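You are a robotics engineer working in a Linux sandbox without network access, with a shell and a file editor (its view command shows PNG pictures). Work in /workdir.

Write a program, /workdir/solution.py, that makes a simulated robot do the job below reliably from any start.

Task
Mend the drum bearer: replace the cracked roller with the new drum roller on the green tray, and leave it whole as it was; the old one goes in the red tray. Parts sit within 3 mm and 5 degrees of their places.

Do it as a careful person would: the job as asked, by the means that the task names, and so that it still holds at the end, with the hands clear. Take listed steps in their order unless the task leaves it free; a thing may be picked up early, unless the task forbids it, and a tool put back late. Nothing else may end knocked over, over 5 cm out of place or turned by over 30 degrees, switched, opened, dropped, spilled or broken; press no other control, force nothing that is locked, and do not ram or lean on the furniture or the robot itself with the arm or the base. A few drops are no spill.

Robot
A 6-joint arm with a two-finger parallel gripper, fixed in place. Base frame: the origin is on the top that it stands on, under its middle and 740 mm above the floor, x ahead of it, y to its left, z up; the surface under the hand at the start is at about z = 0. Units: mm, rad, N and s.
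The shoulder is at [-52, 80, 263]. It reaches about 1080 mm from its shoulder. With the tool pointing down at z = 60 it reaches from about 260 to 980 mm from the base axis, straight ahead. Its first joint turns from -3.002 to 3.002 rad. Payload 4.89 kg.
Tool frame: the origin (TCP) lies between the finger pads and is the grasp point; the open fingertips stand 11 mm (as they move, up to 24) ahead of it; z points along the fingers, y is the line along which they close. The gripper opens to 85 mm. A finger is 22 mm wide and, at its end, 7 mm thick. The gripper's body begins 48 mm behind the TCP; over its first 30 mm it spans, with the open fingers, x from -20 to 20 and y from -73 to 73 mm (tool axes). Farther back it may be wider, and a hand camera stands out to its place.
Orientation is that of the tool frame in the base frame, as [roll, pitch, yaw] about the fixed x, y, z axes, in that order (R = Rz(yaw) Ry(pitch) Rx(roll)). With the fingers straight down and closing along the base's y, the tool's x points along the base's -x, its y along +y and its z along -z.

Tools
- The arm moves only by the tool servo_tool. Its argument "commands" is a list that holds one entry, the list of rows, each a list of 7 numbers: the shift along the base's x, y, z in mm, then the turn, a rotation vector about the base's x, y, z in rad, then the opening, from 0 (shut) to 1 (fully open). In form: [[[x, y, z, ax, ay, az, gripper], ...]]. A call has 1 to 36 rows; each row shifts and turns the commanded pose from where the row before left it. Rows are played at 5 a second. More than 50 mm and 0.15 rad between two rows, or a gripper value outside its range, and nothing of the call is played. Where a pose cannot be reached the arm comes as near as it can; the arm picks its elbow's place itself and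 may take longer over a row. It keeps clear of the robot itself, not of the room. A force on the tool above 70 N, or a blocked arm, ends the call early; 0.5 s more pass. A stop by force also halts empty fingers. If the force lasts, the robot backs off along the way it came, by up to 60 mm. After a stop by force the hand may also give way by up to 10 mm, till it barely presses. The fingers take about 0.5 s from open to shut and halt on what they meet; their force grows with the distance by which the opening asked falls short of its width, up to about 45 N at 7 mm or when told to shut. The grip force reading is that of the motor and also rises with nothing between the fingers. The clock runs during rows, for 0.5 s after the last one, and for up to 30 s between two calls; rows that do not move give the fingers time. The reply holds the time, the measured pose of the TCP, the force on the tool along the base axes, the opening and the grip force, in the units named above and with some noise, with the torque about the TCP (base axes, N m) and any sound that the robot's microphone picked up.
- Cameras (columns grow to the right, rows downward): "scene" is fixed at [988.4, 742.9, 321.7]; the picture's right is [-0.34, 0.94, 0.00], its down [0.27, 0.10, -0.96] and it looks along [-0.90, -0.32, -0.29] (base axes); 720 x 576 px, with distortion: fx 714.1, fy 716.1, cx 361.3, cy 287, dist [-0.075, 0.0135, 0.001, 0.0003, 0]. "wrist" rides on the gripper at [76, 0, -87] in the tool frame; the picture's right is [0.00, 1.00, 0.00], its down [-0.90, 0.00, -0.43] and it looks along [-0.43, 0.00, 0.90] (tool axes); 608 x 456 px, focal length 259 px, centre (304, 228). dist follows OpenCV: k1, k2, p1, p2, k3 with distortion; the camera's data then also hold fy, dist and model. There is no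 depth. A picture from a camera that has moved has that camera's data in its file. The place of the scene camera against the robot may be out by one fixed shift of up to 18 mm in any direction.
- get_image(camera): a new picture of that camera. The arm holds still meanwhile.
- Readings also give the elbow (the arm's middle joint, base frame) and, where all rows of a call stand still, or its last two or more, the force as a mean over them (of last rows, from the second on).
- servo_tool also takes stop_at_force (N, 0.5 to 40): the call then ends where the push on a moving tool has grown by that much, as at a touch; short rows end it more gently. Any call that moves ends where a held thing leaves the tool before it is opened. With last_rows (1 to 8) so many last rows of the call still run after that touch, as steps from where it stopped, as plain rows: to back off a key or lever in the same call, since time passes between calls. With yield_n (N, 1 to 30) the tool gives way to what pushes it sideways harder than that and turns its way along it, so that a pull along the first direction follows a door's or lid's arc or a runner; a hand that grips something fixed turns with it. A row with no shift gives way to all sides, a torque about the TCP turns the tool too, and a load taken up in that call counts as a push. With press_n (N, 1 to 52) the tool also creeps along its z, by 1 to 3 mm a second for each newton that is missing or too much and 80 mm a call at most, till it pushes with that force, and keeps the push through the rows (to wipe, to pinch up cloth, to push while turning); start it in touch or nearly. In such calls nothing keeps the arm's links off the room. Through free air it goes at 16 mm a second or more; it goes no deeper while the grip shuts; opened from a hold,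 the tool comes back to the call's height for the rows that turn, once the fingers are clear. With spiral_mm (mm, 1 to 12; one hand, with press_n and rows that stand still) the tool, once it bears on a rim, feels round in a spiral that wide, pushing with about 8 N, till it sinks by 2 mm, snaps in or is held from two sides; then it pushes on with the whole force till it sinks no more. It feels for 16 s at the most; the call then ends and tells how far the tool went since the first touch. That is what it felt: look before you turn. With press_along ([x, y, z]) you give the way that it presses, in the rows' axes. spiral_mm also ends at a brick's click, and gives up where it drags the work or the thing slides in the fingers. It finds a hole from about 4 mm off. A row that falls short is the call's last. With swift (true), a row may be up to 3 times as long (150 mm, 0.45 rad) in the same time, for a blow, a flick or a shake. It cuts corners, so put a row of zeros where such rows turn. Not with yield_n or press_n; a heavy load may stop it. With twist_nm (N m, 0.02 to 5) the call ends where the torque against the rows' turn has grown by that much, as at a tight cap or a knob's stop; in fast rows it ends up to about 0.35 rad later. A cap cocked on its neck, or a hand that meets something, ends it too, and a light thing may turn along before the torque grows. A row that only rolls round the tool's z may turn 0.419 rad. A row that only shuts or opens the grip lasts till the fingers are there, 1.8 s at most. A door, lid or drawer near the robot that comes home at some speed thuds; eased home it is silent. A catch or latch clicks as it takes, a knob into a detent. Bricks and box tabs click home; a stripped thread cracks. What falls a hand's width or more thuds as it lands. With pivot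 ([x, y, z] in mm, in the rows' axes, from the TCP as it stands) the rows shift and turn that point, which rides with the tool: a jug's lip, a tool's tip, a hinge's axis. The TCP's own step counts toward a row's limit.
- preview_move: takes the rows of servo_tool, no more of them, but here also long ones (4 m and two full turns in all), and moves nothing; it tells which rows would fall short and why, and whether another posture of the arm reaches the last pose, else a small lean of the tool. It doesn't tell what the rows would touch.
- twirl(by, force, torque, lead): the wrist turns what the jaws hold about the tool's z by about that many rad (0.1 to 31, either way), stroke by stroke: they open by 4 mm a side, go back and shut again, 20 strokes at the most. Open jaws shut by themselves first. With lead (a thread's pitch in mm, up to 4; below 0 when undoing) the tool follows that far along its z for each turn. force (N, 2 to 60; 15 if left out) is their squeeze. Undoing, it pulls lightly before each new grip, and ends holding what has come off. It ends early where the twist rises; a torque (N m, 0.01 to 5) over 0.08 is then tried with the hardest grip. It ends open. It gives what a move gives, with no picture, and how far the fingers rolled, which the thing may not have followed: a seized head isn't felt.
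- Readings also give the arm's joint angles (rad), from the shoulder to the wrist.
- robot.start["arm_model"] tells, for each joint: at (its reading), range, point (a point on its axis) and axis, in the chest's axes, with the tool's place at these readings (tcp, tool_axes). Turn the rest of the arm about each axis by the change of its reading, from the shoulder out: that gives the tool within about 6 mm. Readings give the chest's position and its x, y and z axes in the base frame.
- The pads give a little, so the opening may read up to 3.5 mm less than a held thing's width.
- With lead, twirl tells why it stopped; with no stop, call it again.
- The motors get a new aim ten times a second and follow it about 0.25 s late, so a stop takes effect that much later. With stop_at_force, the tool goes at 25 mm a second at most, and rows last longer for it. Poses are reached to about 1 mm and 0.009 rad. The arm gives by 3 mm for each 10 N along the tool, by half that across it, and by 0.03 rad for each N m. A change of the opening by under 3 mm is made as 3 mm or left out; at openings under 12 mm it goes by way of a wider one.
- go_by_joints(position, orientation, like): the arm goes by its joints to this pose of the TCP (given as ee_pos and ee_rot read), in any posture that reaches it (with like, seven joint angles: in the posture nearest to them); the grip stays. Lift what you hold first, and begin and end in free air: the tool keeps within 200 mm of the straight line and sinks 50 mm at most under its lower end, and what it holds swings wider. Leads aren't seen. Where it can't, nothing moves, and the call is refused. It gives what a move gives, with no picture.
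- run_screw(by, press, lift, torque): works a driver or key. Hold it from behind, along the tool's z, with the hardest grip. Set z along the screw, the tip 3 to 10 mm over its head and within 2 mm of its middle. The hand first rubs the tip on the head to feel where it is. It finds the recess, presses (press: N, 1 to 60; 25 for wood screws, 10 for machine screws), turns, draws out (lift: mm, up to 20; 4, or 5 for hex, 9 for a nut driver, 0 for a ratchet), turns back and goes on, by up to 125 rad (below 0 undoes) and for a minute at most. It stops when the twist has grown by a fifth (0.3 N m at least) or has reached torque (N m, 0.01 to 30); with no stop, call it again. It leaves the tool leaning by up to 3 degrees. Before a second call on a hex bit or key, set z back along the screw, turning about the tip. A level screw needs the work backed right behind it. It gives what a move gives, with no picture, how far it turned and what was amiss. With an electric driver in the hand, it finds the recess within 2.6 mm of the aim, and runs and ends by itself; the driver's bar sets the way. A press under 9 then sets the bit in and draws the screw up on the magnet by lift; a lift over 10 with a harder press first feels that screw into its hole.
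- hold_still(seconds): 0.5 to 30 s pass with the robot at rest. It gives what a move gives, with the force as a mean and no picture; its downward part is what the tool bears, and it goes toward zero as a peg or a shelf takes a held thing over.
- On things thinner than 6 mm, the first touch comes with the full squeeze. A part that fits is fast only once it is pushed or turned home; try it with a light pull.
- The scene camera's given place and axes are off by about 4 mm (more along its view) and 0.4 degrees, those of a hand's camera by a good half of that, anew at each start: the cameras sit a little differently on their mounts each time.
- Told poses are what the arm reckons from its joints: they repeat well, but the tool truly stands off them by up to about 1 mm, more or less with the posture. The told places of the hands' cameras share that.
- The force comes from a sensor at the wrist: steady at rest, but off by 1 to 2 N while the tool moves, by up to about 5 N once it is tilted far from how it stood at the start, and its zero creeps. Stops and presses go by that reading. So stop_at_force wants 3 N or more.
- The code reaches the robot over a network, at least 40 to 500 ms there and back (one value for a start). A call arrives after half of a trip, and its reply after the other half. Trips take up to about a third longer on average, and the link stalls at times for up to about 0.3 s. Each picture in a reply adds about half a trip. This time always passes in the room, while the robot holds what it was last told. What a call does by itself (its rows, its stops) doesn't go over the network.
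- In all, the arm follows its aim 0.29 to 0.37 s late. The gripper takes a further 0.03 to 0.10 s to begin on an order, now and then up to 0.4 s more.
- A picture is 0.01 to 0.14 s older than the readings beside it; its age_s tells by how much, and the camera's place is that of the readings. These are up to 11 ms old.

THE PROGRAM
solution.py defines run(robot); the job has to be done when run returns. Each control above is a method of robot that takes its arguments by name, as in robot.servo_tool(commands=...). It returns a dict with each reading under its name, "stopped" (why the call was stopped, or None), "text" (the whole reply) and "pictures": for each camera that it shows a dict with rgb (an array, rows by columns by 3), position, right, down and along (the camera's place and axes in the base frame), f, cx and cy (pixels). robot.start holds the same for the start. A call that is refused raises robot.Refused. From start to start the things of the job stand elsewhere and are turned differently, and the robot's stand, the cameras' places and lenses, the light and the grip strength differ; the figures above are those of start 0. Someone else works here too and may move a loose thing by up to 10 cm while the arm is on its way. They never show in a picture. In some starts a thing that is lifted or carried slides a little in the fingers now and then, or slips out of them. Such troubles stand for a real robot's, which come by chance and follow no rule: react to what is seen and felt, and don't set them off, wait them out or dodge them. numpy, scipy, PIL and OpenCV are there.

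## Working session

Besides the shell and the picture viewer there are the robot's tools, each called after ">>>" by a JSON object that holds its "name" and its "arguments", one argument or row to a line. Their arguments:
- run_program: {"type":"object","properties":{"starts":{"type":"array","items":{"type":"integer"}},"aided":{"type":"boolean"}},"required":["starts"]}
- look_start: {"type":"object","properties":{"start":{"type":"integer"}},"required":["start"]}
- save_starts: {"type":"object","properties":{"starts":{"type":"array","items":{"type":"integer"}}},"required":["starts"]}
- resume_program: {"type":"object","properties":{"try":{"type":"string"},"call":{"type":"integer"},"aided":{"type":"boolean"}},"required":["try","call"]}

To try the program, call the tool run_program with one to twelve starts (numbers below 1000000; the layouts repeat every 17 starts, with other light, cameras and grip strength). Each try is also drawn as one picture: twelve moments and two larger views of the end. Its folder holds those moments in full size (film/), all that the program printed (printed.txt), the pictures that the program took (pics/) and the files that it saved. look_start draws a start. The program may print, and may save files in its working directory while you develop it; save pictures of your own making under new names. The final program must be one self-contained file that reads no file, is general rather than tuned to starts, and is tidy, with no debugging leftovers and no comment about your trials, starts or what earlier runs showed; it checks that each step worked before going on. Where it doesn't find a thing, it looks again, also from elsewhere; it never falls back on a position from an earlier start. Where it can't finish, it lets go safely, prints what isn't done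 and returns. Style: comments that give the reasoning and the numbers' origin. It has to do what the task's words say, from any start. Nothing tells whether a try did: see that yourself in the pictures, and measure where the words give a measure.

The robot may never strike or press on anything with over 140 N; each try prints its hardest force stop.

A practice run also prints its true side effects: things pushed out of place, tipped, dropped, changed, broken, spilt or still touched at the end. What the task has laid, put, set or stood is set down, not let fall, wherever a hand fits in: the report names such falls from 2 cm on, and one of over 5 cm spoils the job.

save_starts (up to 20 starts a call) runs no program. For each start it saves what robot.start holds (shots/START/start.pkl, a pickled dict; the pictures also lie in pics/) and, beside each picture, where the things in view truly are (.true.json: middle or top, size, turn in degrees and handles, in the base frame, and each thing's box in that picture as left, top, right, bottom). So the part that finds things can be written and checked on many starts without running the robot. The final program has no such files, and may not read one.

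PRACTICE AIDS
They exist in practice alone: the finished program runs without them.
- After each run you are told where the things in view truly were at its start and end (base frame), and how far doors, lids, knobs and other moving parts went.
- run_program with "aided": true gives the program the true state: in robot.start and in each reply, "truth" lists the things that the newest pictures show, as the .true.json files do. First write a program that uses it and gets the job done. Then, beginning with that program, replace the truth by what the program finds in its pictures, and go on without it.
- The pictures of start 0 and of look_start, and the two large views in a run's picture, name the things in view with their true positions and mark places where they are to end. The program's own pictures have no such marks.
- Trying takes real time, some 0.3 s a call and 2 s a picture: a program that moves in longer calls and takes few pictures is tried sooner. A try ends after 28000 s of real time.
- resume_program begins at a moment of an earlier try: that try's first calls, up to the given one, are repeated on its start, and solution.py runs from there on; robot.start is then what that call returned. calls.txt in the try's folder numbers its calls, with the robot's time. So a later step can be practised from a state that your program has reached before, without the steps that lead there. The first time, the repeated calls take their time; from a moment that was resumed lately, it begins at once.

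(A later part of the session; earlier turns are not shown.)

View /workdir/v/a.png

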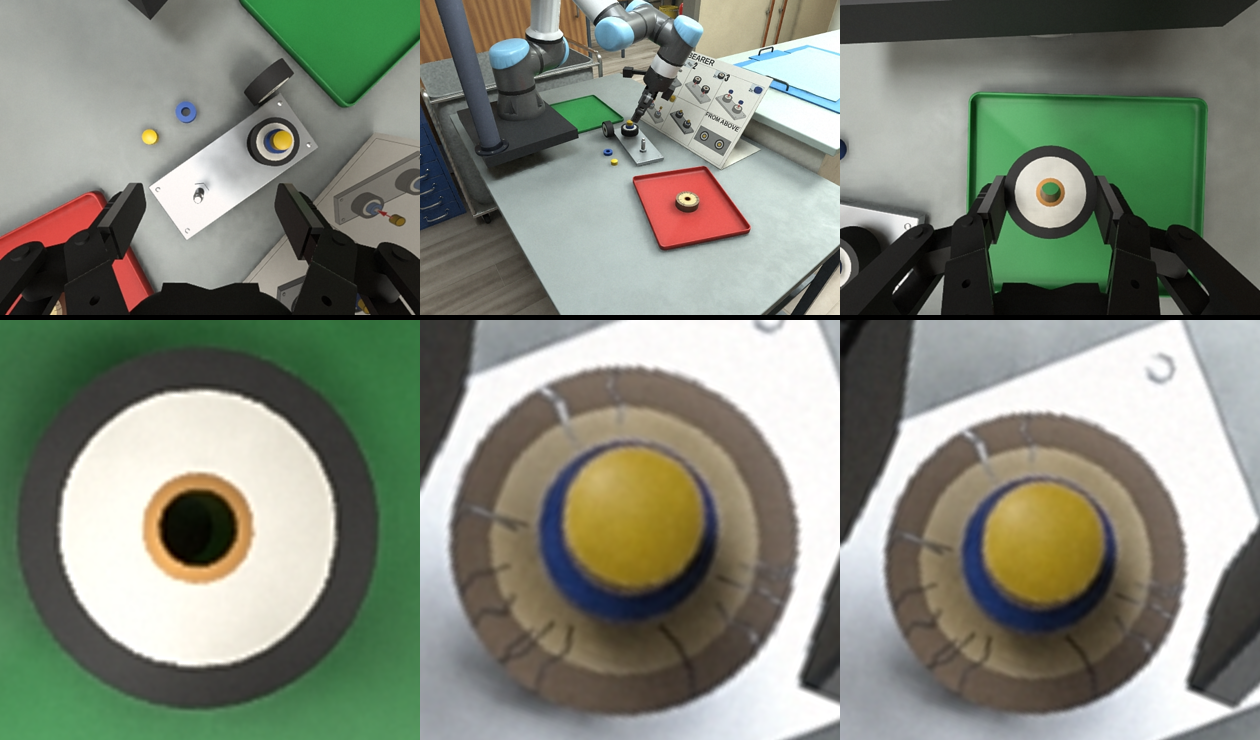

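```bash
cd /workdir; ls; cat aided3.py; cat data.py; cat mont.py
```

```text
aided1.py
aided2.py
aided3.py
data.py
mont.py
pics
runs
shots
solution.py
start0
v
import numpy as np, os, json, cv2
from scipy.spatial.transform import Rotation as Rot
LOG=open('log.txt','w')
def wrap(a): return (a+np.pi)%(2*np.pi)-np.pi
def inward(p): return np.arctan2(p[1],p[0]-60)+np.pi
def att(yaw,lean): return Rot.from_euler('ZYX',[yaw,-lean,np.pi])
def tip(w): return np.interp(w,[0,20,28,58,85],[23.8,24.1,23.7,19.4,11])
class Stop(Exception): pass
class Drop(Exception): pass
class A:
    def __init__(s, robot):
        s.r=robot; s.last=robot.start; s.g=1.0
        s.c=s.p; s.yaw=np.pi; s.lean=0; s.truth=robot.start['truth']; s.n=0; s.mem={}
    @property
    def p(s): return np.array(s.last['ee_pos'],float)
    def call(s,rows,tag='',**kw):
        rows=np.array(rows,float)
        s.last=l=s.r.servo_tool(commands=[rows.tolist()],**kw); s.n+=1
        d=rows[:,:3].sum(0)
        if l['stopped'] and 'measured one' in l['stopped']: s.c=s.p
        elif l['stopped'] and np.linalg.norm(d)>0:
            u=d/np.linalg.norm(d); s.c=s.c+u*np.dot(s.p-s.c,u)
        else: s.c=s.c+d
        extra=[x for x in l['text'].split('\n') if x.split(':')[0] not in KN]
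        extra=[e[:230] if 'as was asked' not in e else e[:18] for e in extra]
        print(s.n,tag,l['time_s'],l['ee_pos'],'e',np.round(s.p-s.c,1).tolist(),'F',l.get('mean force',l['wrist_force']),'w',l['grip_width'],l['gripper_force'],extra,file=LOG,flush=True)
        if extra and not(len(extra)==1 and (extra[0].startswith('stopped in row') and len(extra[0])<19 or tag in('pull','push'))) and tag!='spiral': print(s.n,tag,l['ee_pos'],l['grip_width'],[e[:60] for e in extra])
        if l['stopped'] and 'left the tool' in l['stopped']:
            y,p,_=Rot.from_euler('xyz',l['ee_rot']).as_euler('ZYX'); s.yaw+=wrap(y-s.yaw); s.lean=-p
            raise Drop()
        return l
    def rows(s,p,yaw,lean,step):
        d=p-s.c
        n=int(max(1,np.ceil(np.linalg.norm(d)/step),np.ceil(np.hypot(yaw-s.yaw,lean-s.lean)/0.14)))
        Rs=[att(s.yaw+(yaw-s.yaw)*k/n,s.lean+(lean-s.lean)*k/n) for k in range(n+1)]
        return [[*(d/n),*(b*a.inv()).as_rotvec(),s.g] for a,b in zip(Rs,Rs[1:])]+[[0]*6+[s.g]]
    def go(s,p,turn=None,g=None,lean=None,step=40,tag='go',**kw):
        if g is not None: s.g=g/85
        p=np.array(p,float)
        yaw=s.yaw if turn is None else inward(p)+turn
        lean=s.lean if lean is None else np.radians(lean)
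        rows=s.rows(p,yaw,lean,step); s.yaw,s.lean=yaw,lean
        while rows:
            l=s.call(rows[:36],tag,**kw); rows=rows[36:]
            if l['stopped']: break
        if (np.linalg.norm(s.p-p)>4 or l['stopped']) and not kw:
            s.look(); s.look('scene'); s.call([[0]*6+[s.g]]*8); s.look(); raise Stop(tag)
    def grip(s,w,tag='grip'):
        s.g=w/85
        return s.call([[0]*6+[s.g]]*2,tag)
    def look(s,cam='wrist'):
        r=s.r.get_image(camera=cam); s.n+=1
        s.truth=r['truth']['things'] if isinstance(r['truth'],dict) else r['truth']
        json.dump(dict(truth=s.truth,pos=s.last['ee_pos'],rot=s.last['ee_rot'],w=s.last['grip_width'],cam={k:np.asarray(v).tolist() for k,v in r['pictures'][cam].items() if k!='rgb'}),open('t_%03d.json'%s.n,'w'))
        cv2.imwrite('t_%03d.png'%s.n,r['pictures'][cam]['rgb'][:,:,::-1])
    def find(s,name,near=None):
        T=s.truth['things'] if isinstance(s.truth,dict) else s.truth
        c=[np.array(t['centre']) for t in T if t['name']==name]
        if near is not None:
            c=[x for x in c if abs(x[2]-near[2])<12]
            c.sort(key=lambda x:np.linalg.norm(x[:2]-near[:2]))
        if not c:
            if near is not None: return near
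            raise Stop('no '+name)
        if near is not None and np.linalg.norm(c[0]-near)>4: print(s.n,'MOVED',name,near,c[0])
        return c[0]
    def held(s,name,tag):
        s.look()
        c=[t for t in s.truth if t['name']==name]; c.sort(key=lambda t:np.linalg.norm(t['centre']-s.p))
        if c:
            o=Rot.from_euler('xyz',s.last['ee_rot']).inv().apply(c[0]['centre']-s.p)
            print('   held',name,tag,np.round(o,1),c[0]['tilt'],file=LOG)
            if tag=='first': s.mem=o
            elif np.linalg.norm(o-s.mem)>1.5 or c[0]['tilt']>2: print(s.n,'SLID',name,tag,np.round(o-s.mem,1),'tilt',c[0]['tilt'],'w',s.last['grip_width'])
    def tcp(s,xy,low,w):
        z=att(s.yaw,s.lean).apply([0,0,1])
        return np.array([xy[0],xy[1],low+11*np.sin(s.lean)+5*np.cos(s.lean)])-z*(tip(w)-5)
    def down(s,p,tag):
        s.go(p+[0,0,12],tag=tag)
        for h in (7,3,0):
            e=s.p-s.c
            s.go([p[0]-e[0],p[1]-e[1],p[2]+h],tag=tag)
KN=['time_s', 'ee_pos', 'ee_rot', 'wrist_force', 'mean force', 'wrist_torque', 'grip_width', 'gripper_force', 'joint angles', 'elbow', "joints allow a turn about the tool's z of", 'chest position', 'chest axes', 'truth', 'pictures']

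def run(robot):
    try: job(robot)
    except Stop as e: print('STOP',e)

W={'axle cap':20,'thrust collar':28,'cracked roller':58,'drum roller':58}
H={'axle cap':14,'thrust collar':10,'cracked roller':22,'drum roller':22}
def job(robot):
    a=A(robot)
    c=a.find('cracked roller'); b=a.find('drum bearer')
    a.go([*a.c[:2],320])
    a.go([*c[:2],320],0,lean=15); a.look()
    a.go([*c[:2],220],1.3,lean=0); a.look()
    a.go([*c[:2],220],-1.3); a.look()
    red=a.find('red tray')
    c=a.find('cracked roller',c)
    a.go([*c[:2],110],-1.3,g=50); a.look()
    a.go([*c[:2],110],1.3); a.look()
    a.go([*c[:2],110],0,lean=25); a.look()
    c=a.find('cracked roller',c); b=a.find('drum bearer',b); o=2*b-c
    u=(red-b)[:2]; u/=np.linalg.norm(u); v=np.array([u[1],-u[0]])
    ax=(c-b)[:2]/55; n=np.array([ax[1],-ax[0]]); n*=np.sign(n@v)
    spots=[c[:2]+100*n+15*ax, c[:2]+100*n-45*ax]
    def axle():
        nonlocal b,c,o
        bb=a.find('drum bearer',b); yw=[np.radians(t['yaw']) for t in a.truth if t['name']=='drum bearer']
        if np.linalg.norm(bb-b)>1.5: b=bb; c=b+[55*np.cos(yw[0]),55*np.sin(yw[0]),2]; o=2*b-c
    def pick(name,p,lean):
        w=W[name]; z=att(0,np.radians(lean)).apply([0,0,1])
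        for k in range(3):
            a.go([*a.c[:2],max(a.c[2],110)],g=min(85,w+25),lean=max(lean,np.degrees(a.lean)))
            a.go([*p[:2],110],0,lean=lean); a.look(); q=a.find(name,p)
            a.go(a.tcp(q,q[2]+H[name]/2+12,w)); a.look(); p=a.find(name,q)
            if np.linalg.norm(p-q)<3: break
        a.down(a.tcp(p,p[2]-H[name]/2+(4 if w>50 else 2),w),'down'); a.look(); a.find(name,p)
        a.grip(w+3)
        if name=='axle cap' and p[2]>60:
            l=a.call([[0,0,dz,0,0,0,g/85] for dz,g in ((.1,17),(.3,14),(1.5,11),(2,8),(2,8),(2,8),(0,8))],'pull'); a.g=0
            print('pull',l.get('heard'),l['wrist_force'],round(a.c[2]-a.p[2],1),l['gripper_force'])
        else:
            a.g=0; a.call([[0]*6+[(w-2)/85],[0]*7,[0]*7],'grip')
        a.held(name,'first')
        a.go([*a.c[:2],a.tcp(c,76+(4 if w>50 else 2),w)[2]],step=15); a.held(name,'up')
    def put(name,q):
        a.go([*q[:2],a.c[2]],0); a.held(name,'over')
        if name=='cracked roller': q=a.find('red tray',q)
        a.go([*q[:2],42]); a.held(name,'down')
        a.go([*q[:2],10],step=2,tag='set',stop_at_force=4); a.grip(min(85,W[name]+20)); a.go([*q[:2],110]); a.look()
    def fit(name,seat):
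        w=W[name]; g=(4 if w>50 else 2)
        a.go([*c[:2],a.c[2]],0); a.held(name,'over'); axle()
        a.down(a.tcp(c,67+g,w),'fit'); a.held(name,'above'); z0=a.c[2]
        a.go([*a.c[:2],z0-(67-seat)-3],step=2,tag='on',stop_at_force=6)
        out=[round(67-z0+a.p[2]-seat,1)]
        while out[-1]>3 and len(out)<4:
            a.call([[0]*7]*2,'spiral',press_n=8,press_along=[0,0,-1],spiral_mm=3); out.append(round(67-z0+a.p[2]-seat,1))
        if name=='axle cap':
            l=a.call([[0,0,-1,0,0,0,0]]*12+[[0]*7]*2,'push'); out+=[l.get('heard'),l['mean force'][2],round(67-z0+a.p[2]-seat,1)]
            a.go([*a.c[:2],a.p[2]])
        print('fit',name,*out); a.look()
        a.grip(min(85,w+20)); a.go([*a.c[:2],110]); a.look()
    def move(name,p,lean,then):
        for k in range(3):
            try:
                pick(name,p,lean); then(); return
            except Drop:
                print('DROP',name); here=a.c.copy(); a.go([*a.c[:2],150],g=85); a.look(); a.look('scene'); a.look()
                T=[t for t in a.truth if t['name']==name and np.linalg.norm(np.array(t['centre'][:2])-o[:2])>5]
                print([(t['centre'],t['tilt']) for t in T])
                if not T or T[0]['tilt']>10: raise Stop('tumbled')
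                p=np.array(T[0]['centre'])
    move('axle cap',c+[0,0,28],0,lambda:put('axle cap',spots[0])); axle()
    move('thrust collar',c+[0,0,16],0,lambda:put('thrust collar',spots[1])); axle()
    move('cracked roller',c,0,lambda:put('cracked roller',red))
    a.go([*b[:2],200],1.3,lean=15); a.look()
    T=a.truth
    a.look('scene')
    new=[np.array(t['centre']) for t in T+a.truth if t['name']=='drum roller' and t['centre'][2]<25][-1]
    a.go(a.c,0,lean=25)
    move('drum roller',new,25,lambda:fit('drum roller',23))
    a.go([*c[:2],120],lean=0)
    move('thrust collar',np.r_[spots[1],5],0,lambda:fit('thrust collar',45))
    move('axle cap',np.r_[spots[0],7],0,lambda:fit('axle cap',55))
    a.go([*a.c[:2],200]); a.look()
import json,glob,cv2,numpy as np
def load(f):
    j=json.load(open(f[:-4]+'.json')); pic=dict(j['cam']); pic['rgb']=cv2.imread(f[:-4]+'.png')[:,:,::-1].copy()
    for k in ('position','right','down','along'): pic[k]=np.array(pic[k])
    j['pic']=pic; return j
def files(run): return sorted(glob.glob(f'runs/{run}/t_*.png'))
import sys,glob
from PIL import Image, ImageDraw
def mont(files,out,cols=3,w=480,crop=None):
    ims=[Image.open(f).convert('RGB') for f in files]
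    if crop: ims=[i.crop(crop) for i in ims]
    h=int(w*ims[0].height/ims[0].width)
    M=Image.new('RGB',(w*cols,h*((len(ims)+cols-1)//cols)))
    for i,(f,im) in enumerate(zip(files,ims)):
        im=im.resize((w,h),Image.LANCZOS); ImageDraw.Draw(im).text((3,3),f[-28:],fill=(255,0,255))
        M.paste(im,((i%cols)*w,(i//cols)*h))
    M.save(out)
if __name__=='__main__':
    mont(sys.argv[3:],'v/m.png',int(sys.argv[1]),int(sys.argv[2]))
```

View /workdir/start0/pics/000_scene.png

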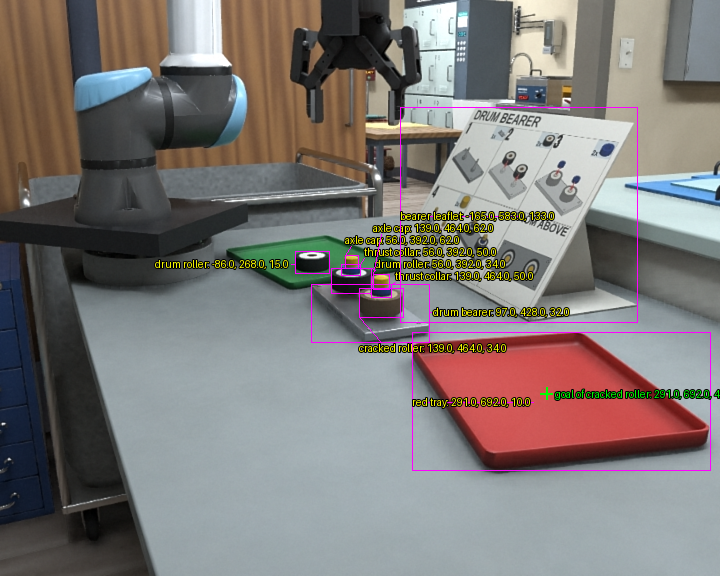

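View /workdir/start0/pics/000_wrist.png

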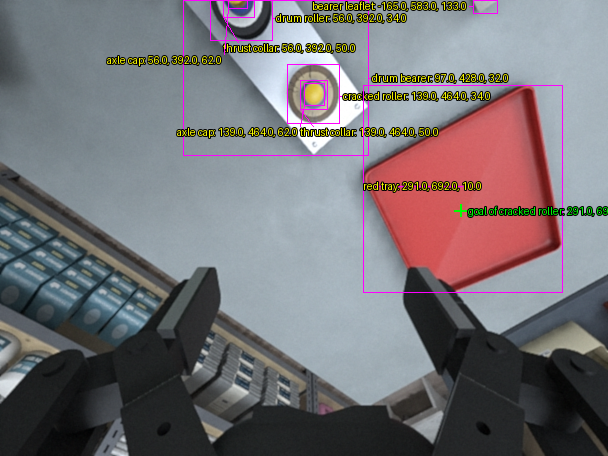

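```bash
cd /workdir; ls runs; ls runs/013_start3; python mont.py 4 400 $(ls runs/013_start3/t_*.png | head -24)
```

```text
002_start0
003_start0
004_start0
004_start1
004_start14
005_start2
006_start0
006_start1
006_start14
006_start3
006_start6
007_start3
008_start3
009_start3
010_start3
011_start0
012_start0
013_start10
013_start11
013_start12
013_start14
013_start2
013_start3
013_start4
013_start5
013_start6
013_start7
013_start8
013_start9
calls.txt
film
film.png
log.txt
pics
printed.txt
solution.py
t_003.json
t_003.png
t_005.json
t_005.png
t_007.json
t_007.png
t_009.json
t_009.png
t_011.json
t_011.png
t_013.json
t_013.png
t_016.json
t_016.png
t_018.json
t_018.png
t_023.json
t_023.png
t_026.json
t_026.png
t_028.json
t_028.png
t_030.json
t_030.png
t_032.json
t_032.png
t_036.json
t_036.png
t_039.json
t_039.png
t_041.json
t_041.png
t_046.json
t_046.png
t_049.json
t_049.png
t_051.json
t_051.png
t_053.json
t_053.png
t_055.json
t_055.png
t_059.json
t_059.png
t_062.json
t_062.png
t_064.json
t_064.png
t_069.json
t_069.png
t_072.json
t_072.png
t_074.json
t_074.png
t_076.json
t_076.png
t_078.json
t_078.png
t_082.json
t_082.png
t_084.json
t_084.png
t_085.json
t_085.png
t_089.json
t_089.png
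t_091.json
t_091.png
t_096.json
t_096.png
t_099.json
t_099.png
t_101.json
t_101.png
t_103.json
t_103.png
t_108.json
t_108.png
t_111.json
t_111.png
t_114.json
t_114.png
t_118.json
t_118.png
t_120.json
t_120.png
t_125.json
t_125.png
t_128.json
t_128.png
t_130.json
t_130.png
t_132.json
t_132.png
t_137.json
t_137.png
t_140.json
t_140.png
t_143.json
t_143.png
t_146.json
t_146.png
t_148.json
t_148.png
t_153.json
t_153.png
t_156.json
t_156.png
t_158.json
t_158.png
t_160.json
t_160.png
t_165.json
t_165.png
t_169.json
t_169.png
t_172.json
t_172.png
t_174.json
t_174.png
```

View /workdir/v/m.png

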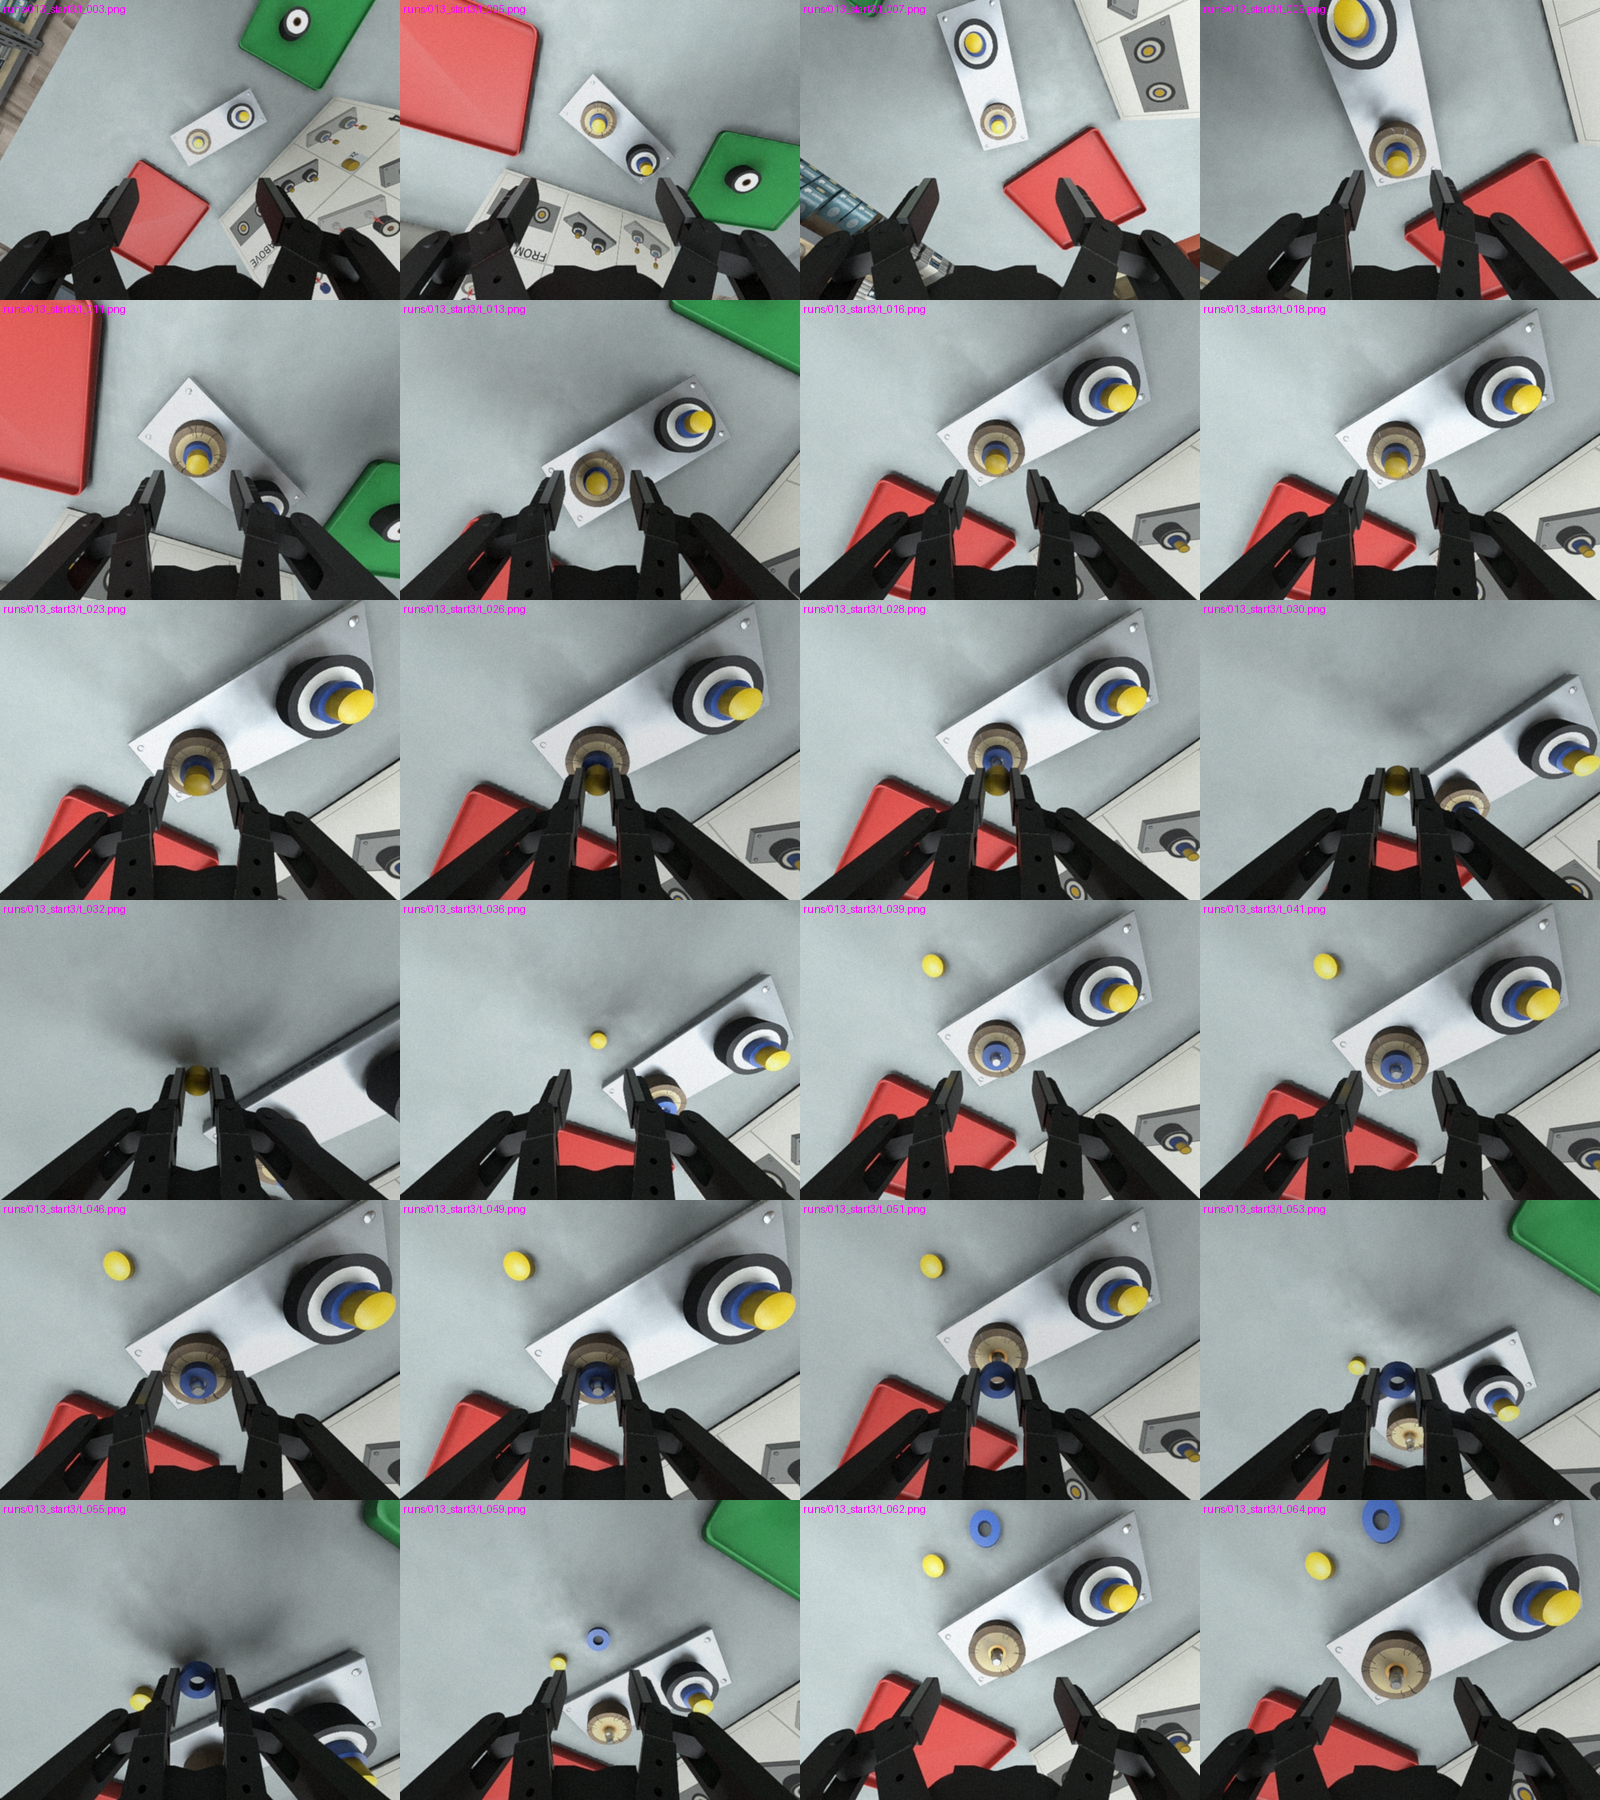

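```bash
cd /workdir; python mont.py 4 400 $(for s in 2 3 4 5 6 7 8 9 10 11 12 14; do echo runs/013_start$s/t_003.png; done); cp v/m.png v/m1.png; ls shots/0 shots/0/pics; python mont.py 5 360 $(for s in $(seq 0 16); do ls shots/$s/pics/*scene.png; done); cp v/m.png v/m2.png;  python mont.py 5 320 $(for s in $(seq 0 16); do ls shots/$s/pics/*wrist.png; done); cp v/m.png v/m3.png
```

```text
shots/0:
pics
start.pkl

shots/0/pics:
000_scene.json
000_scene.png
000_scene.true.json
000_wrist.json
000_wrist.png
000_wrist.true.json
```

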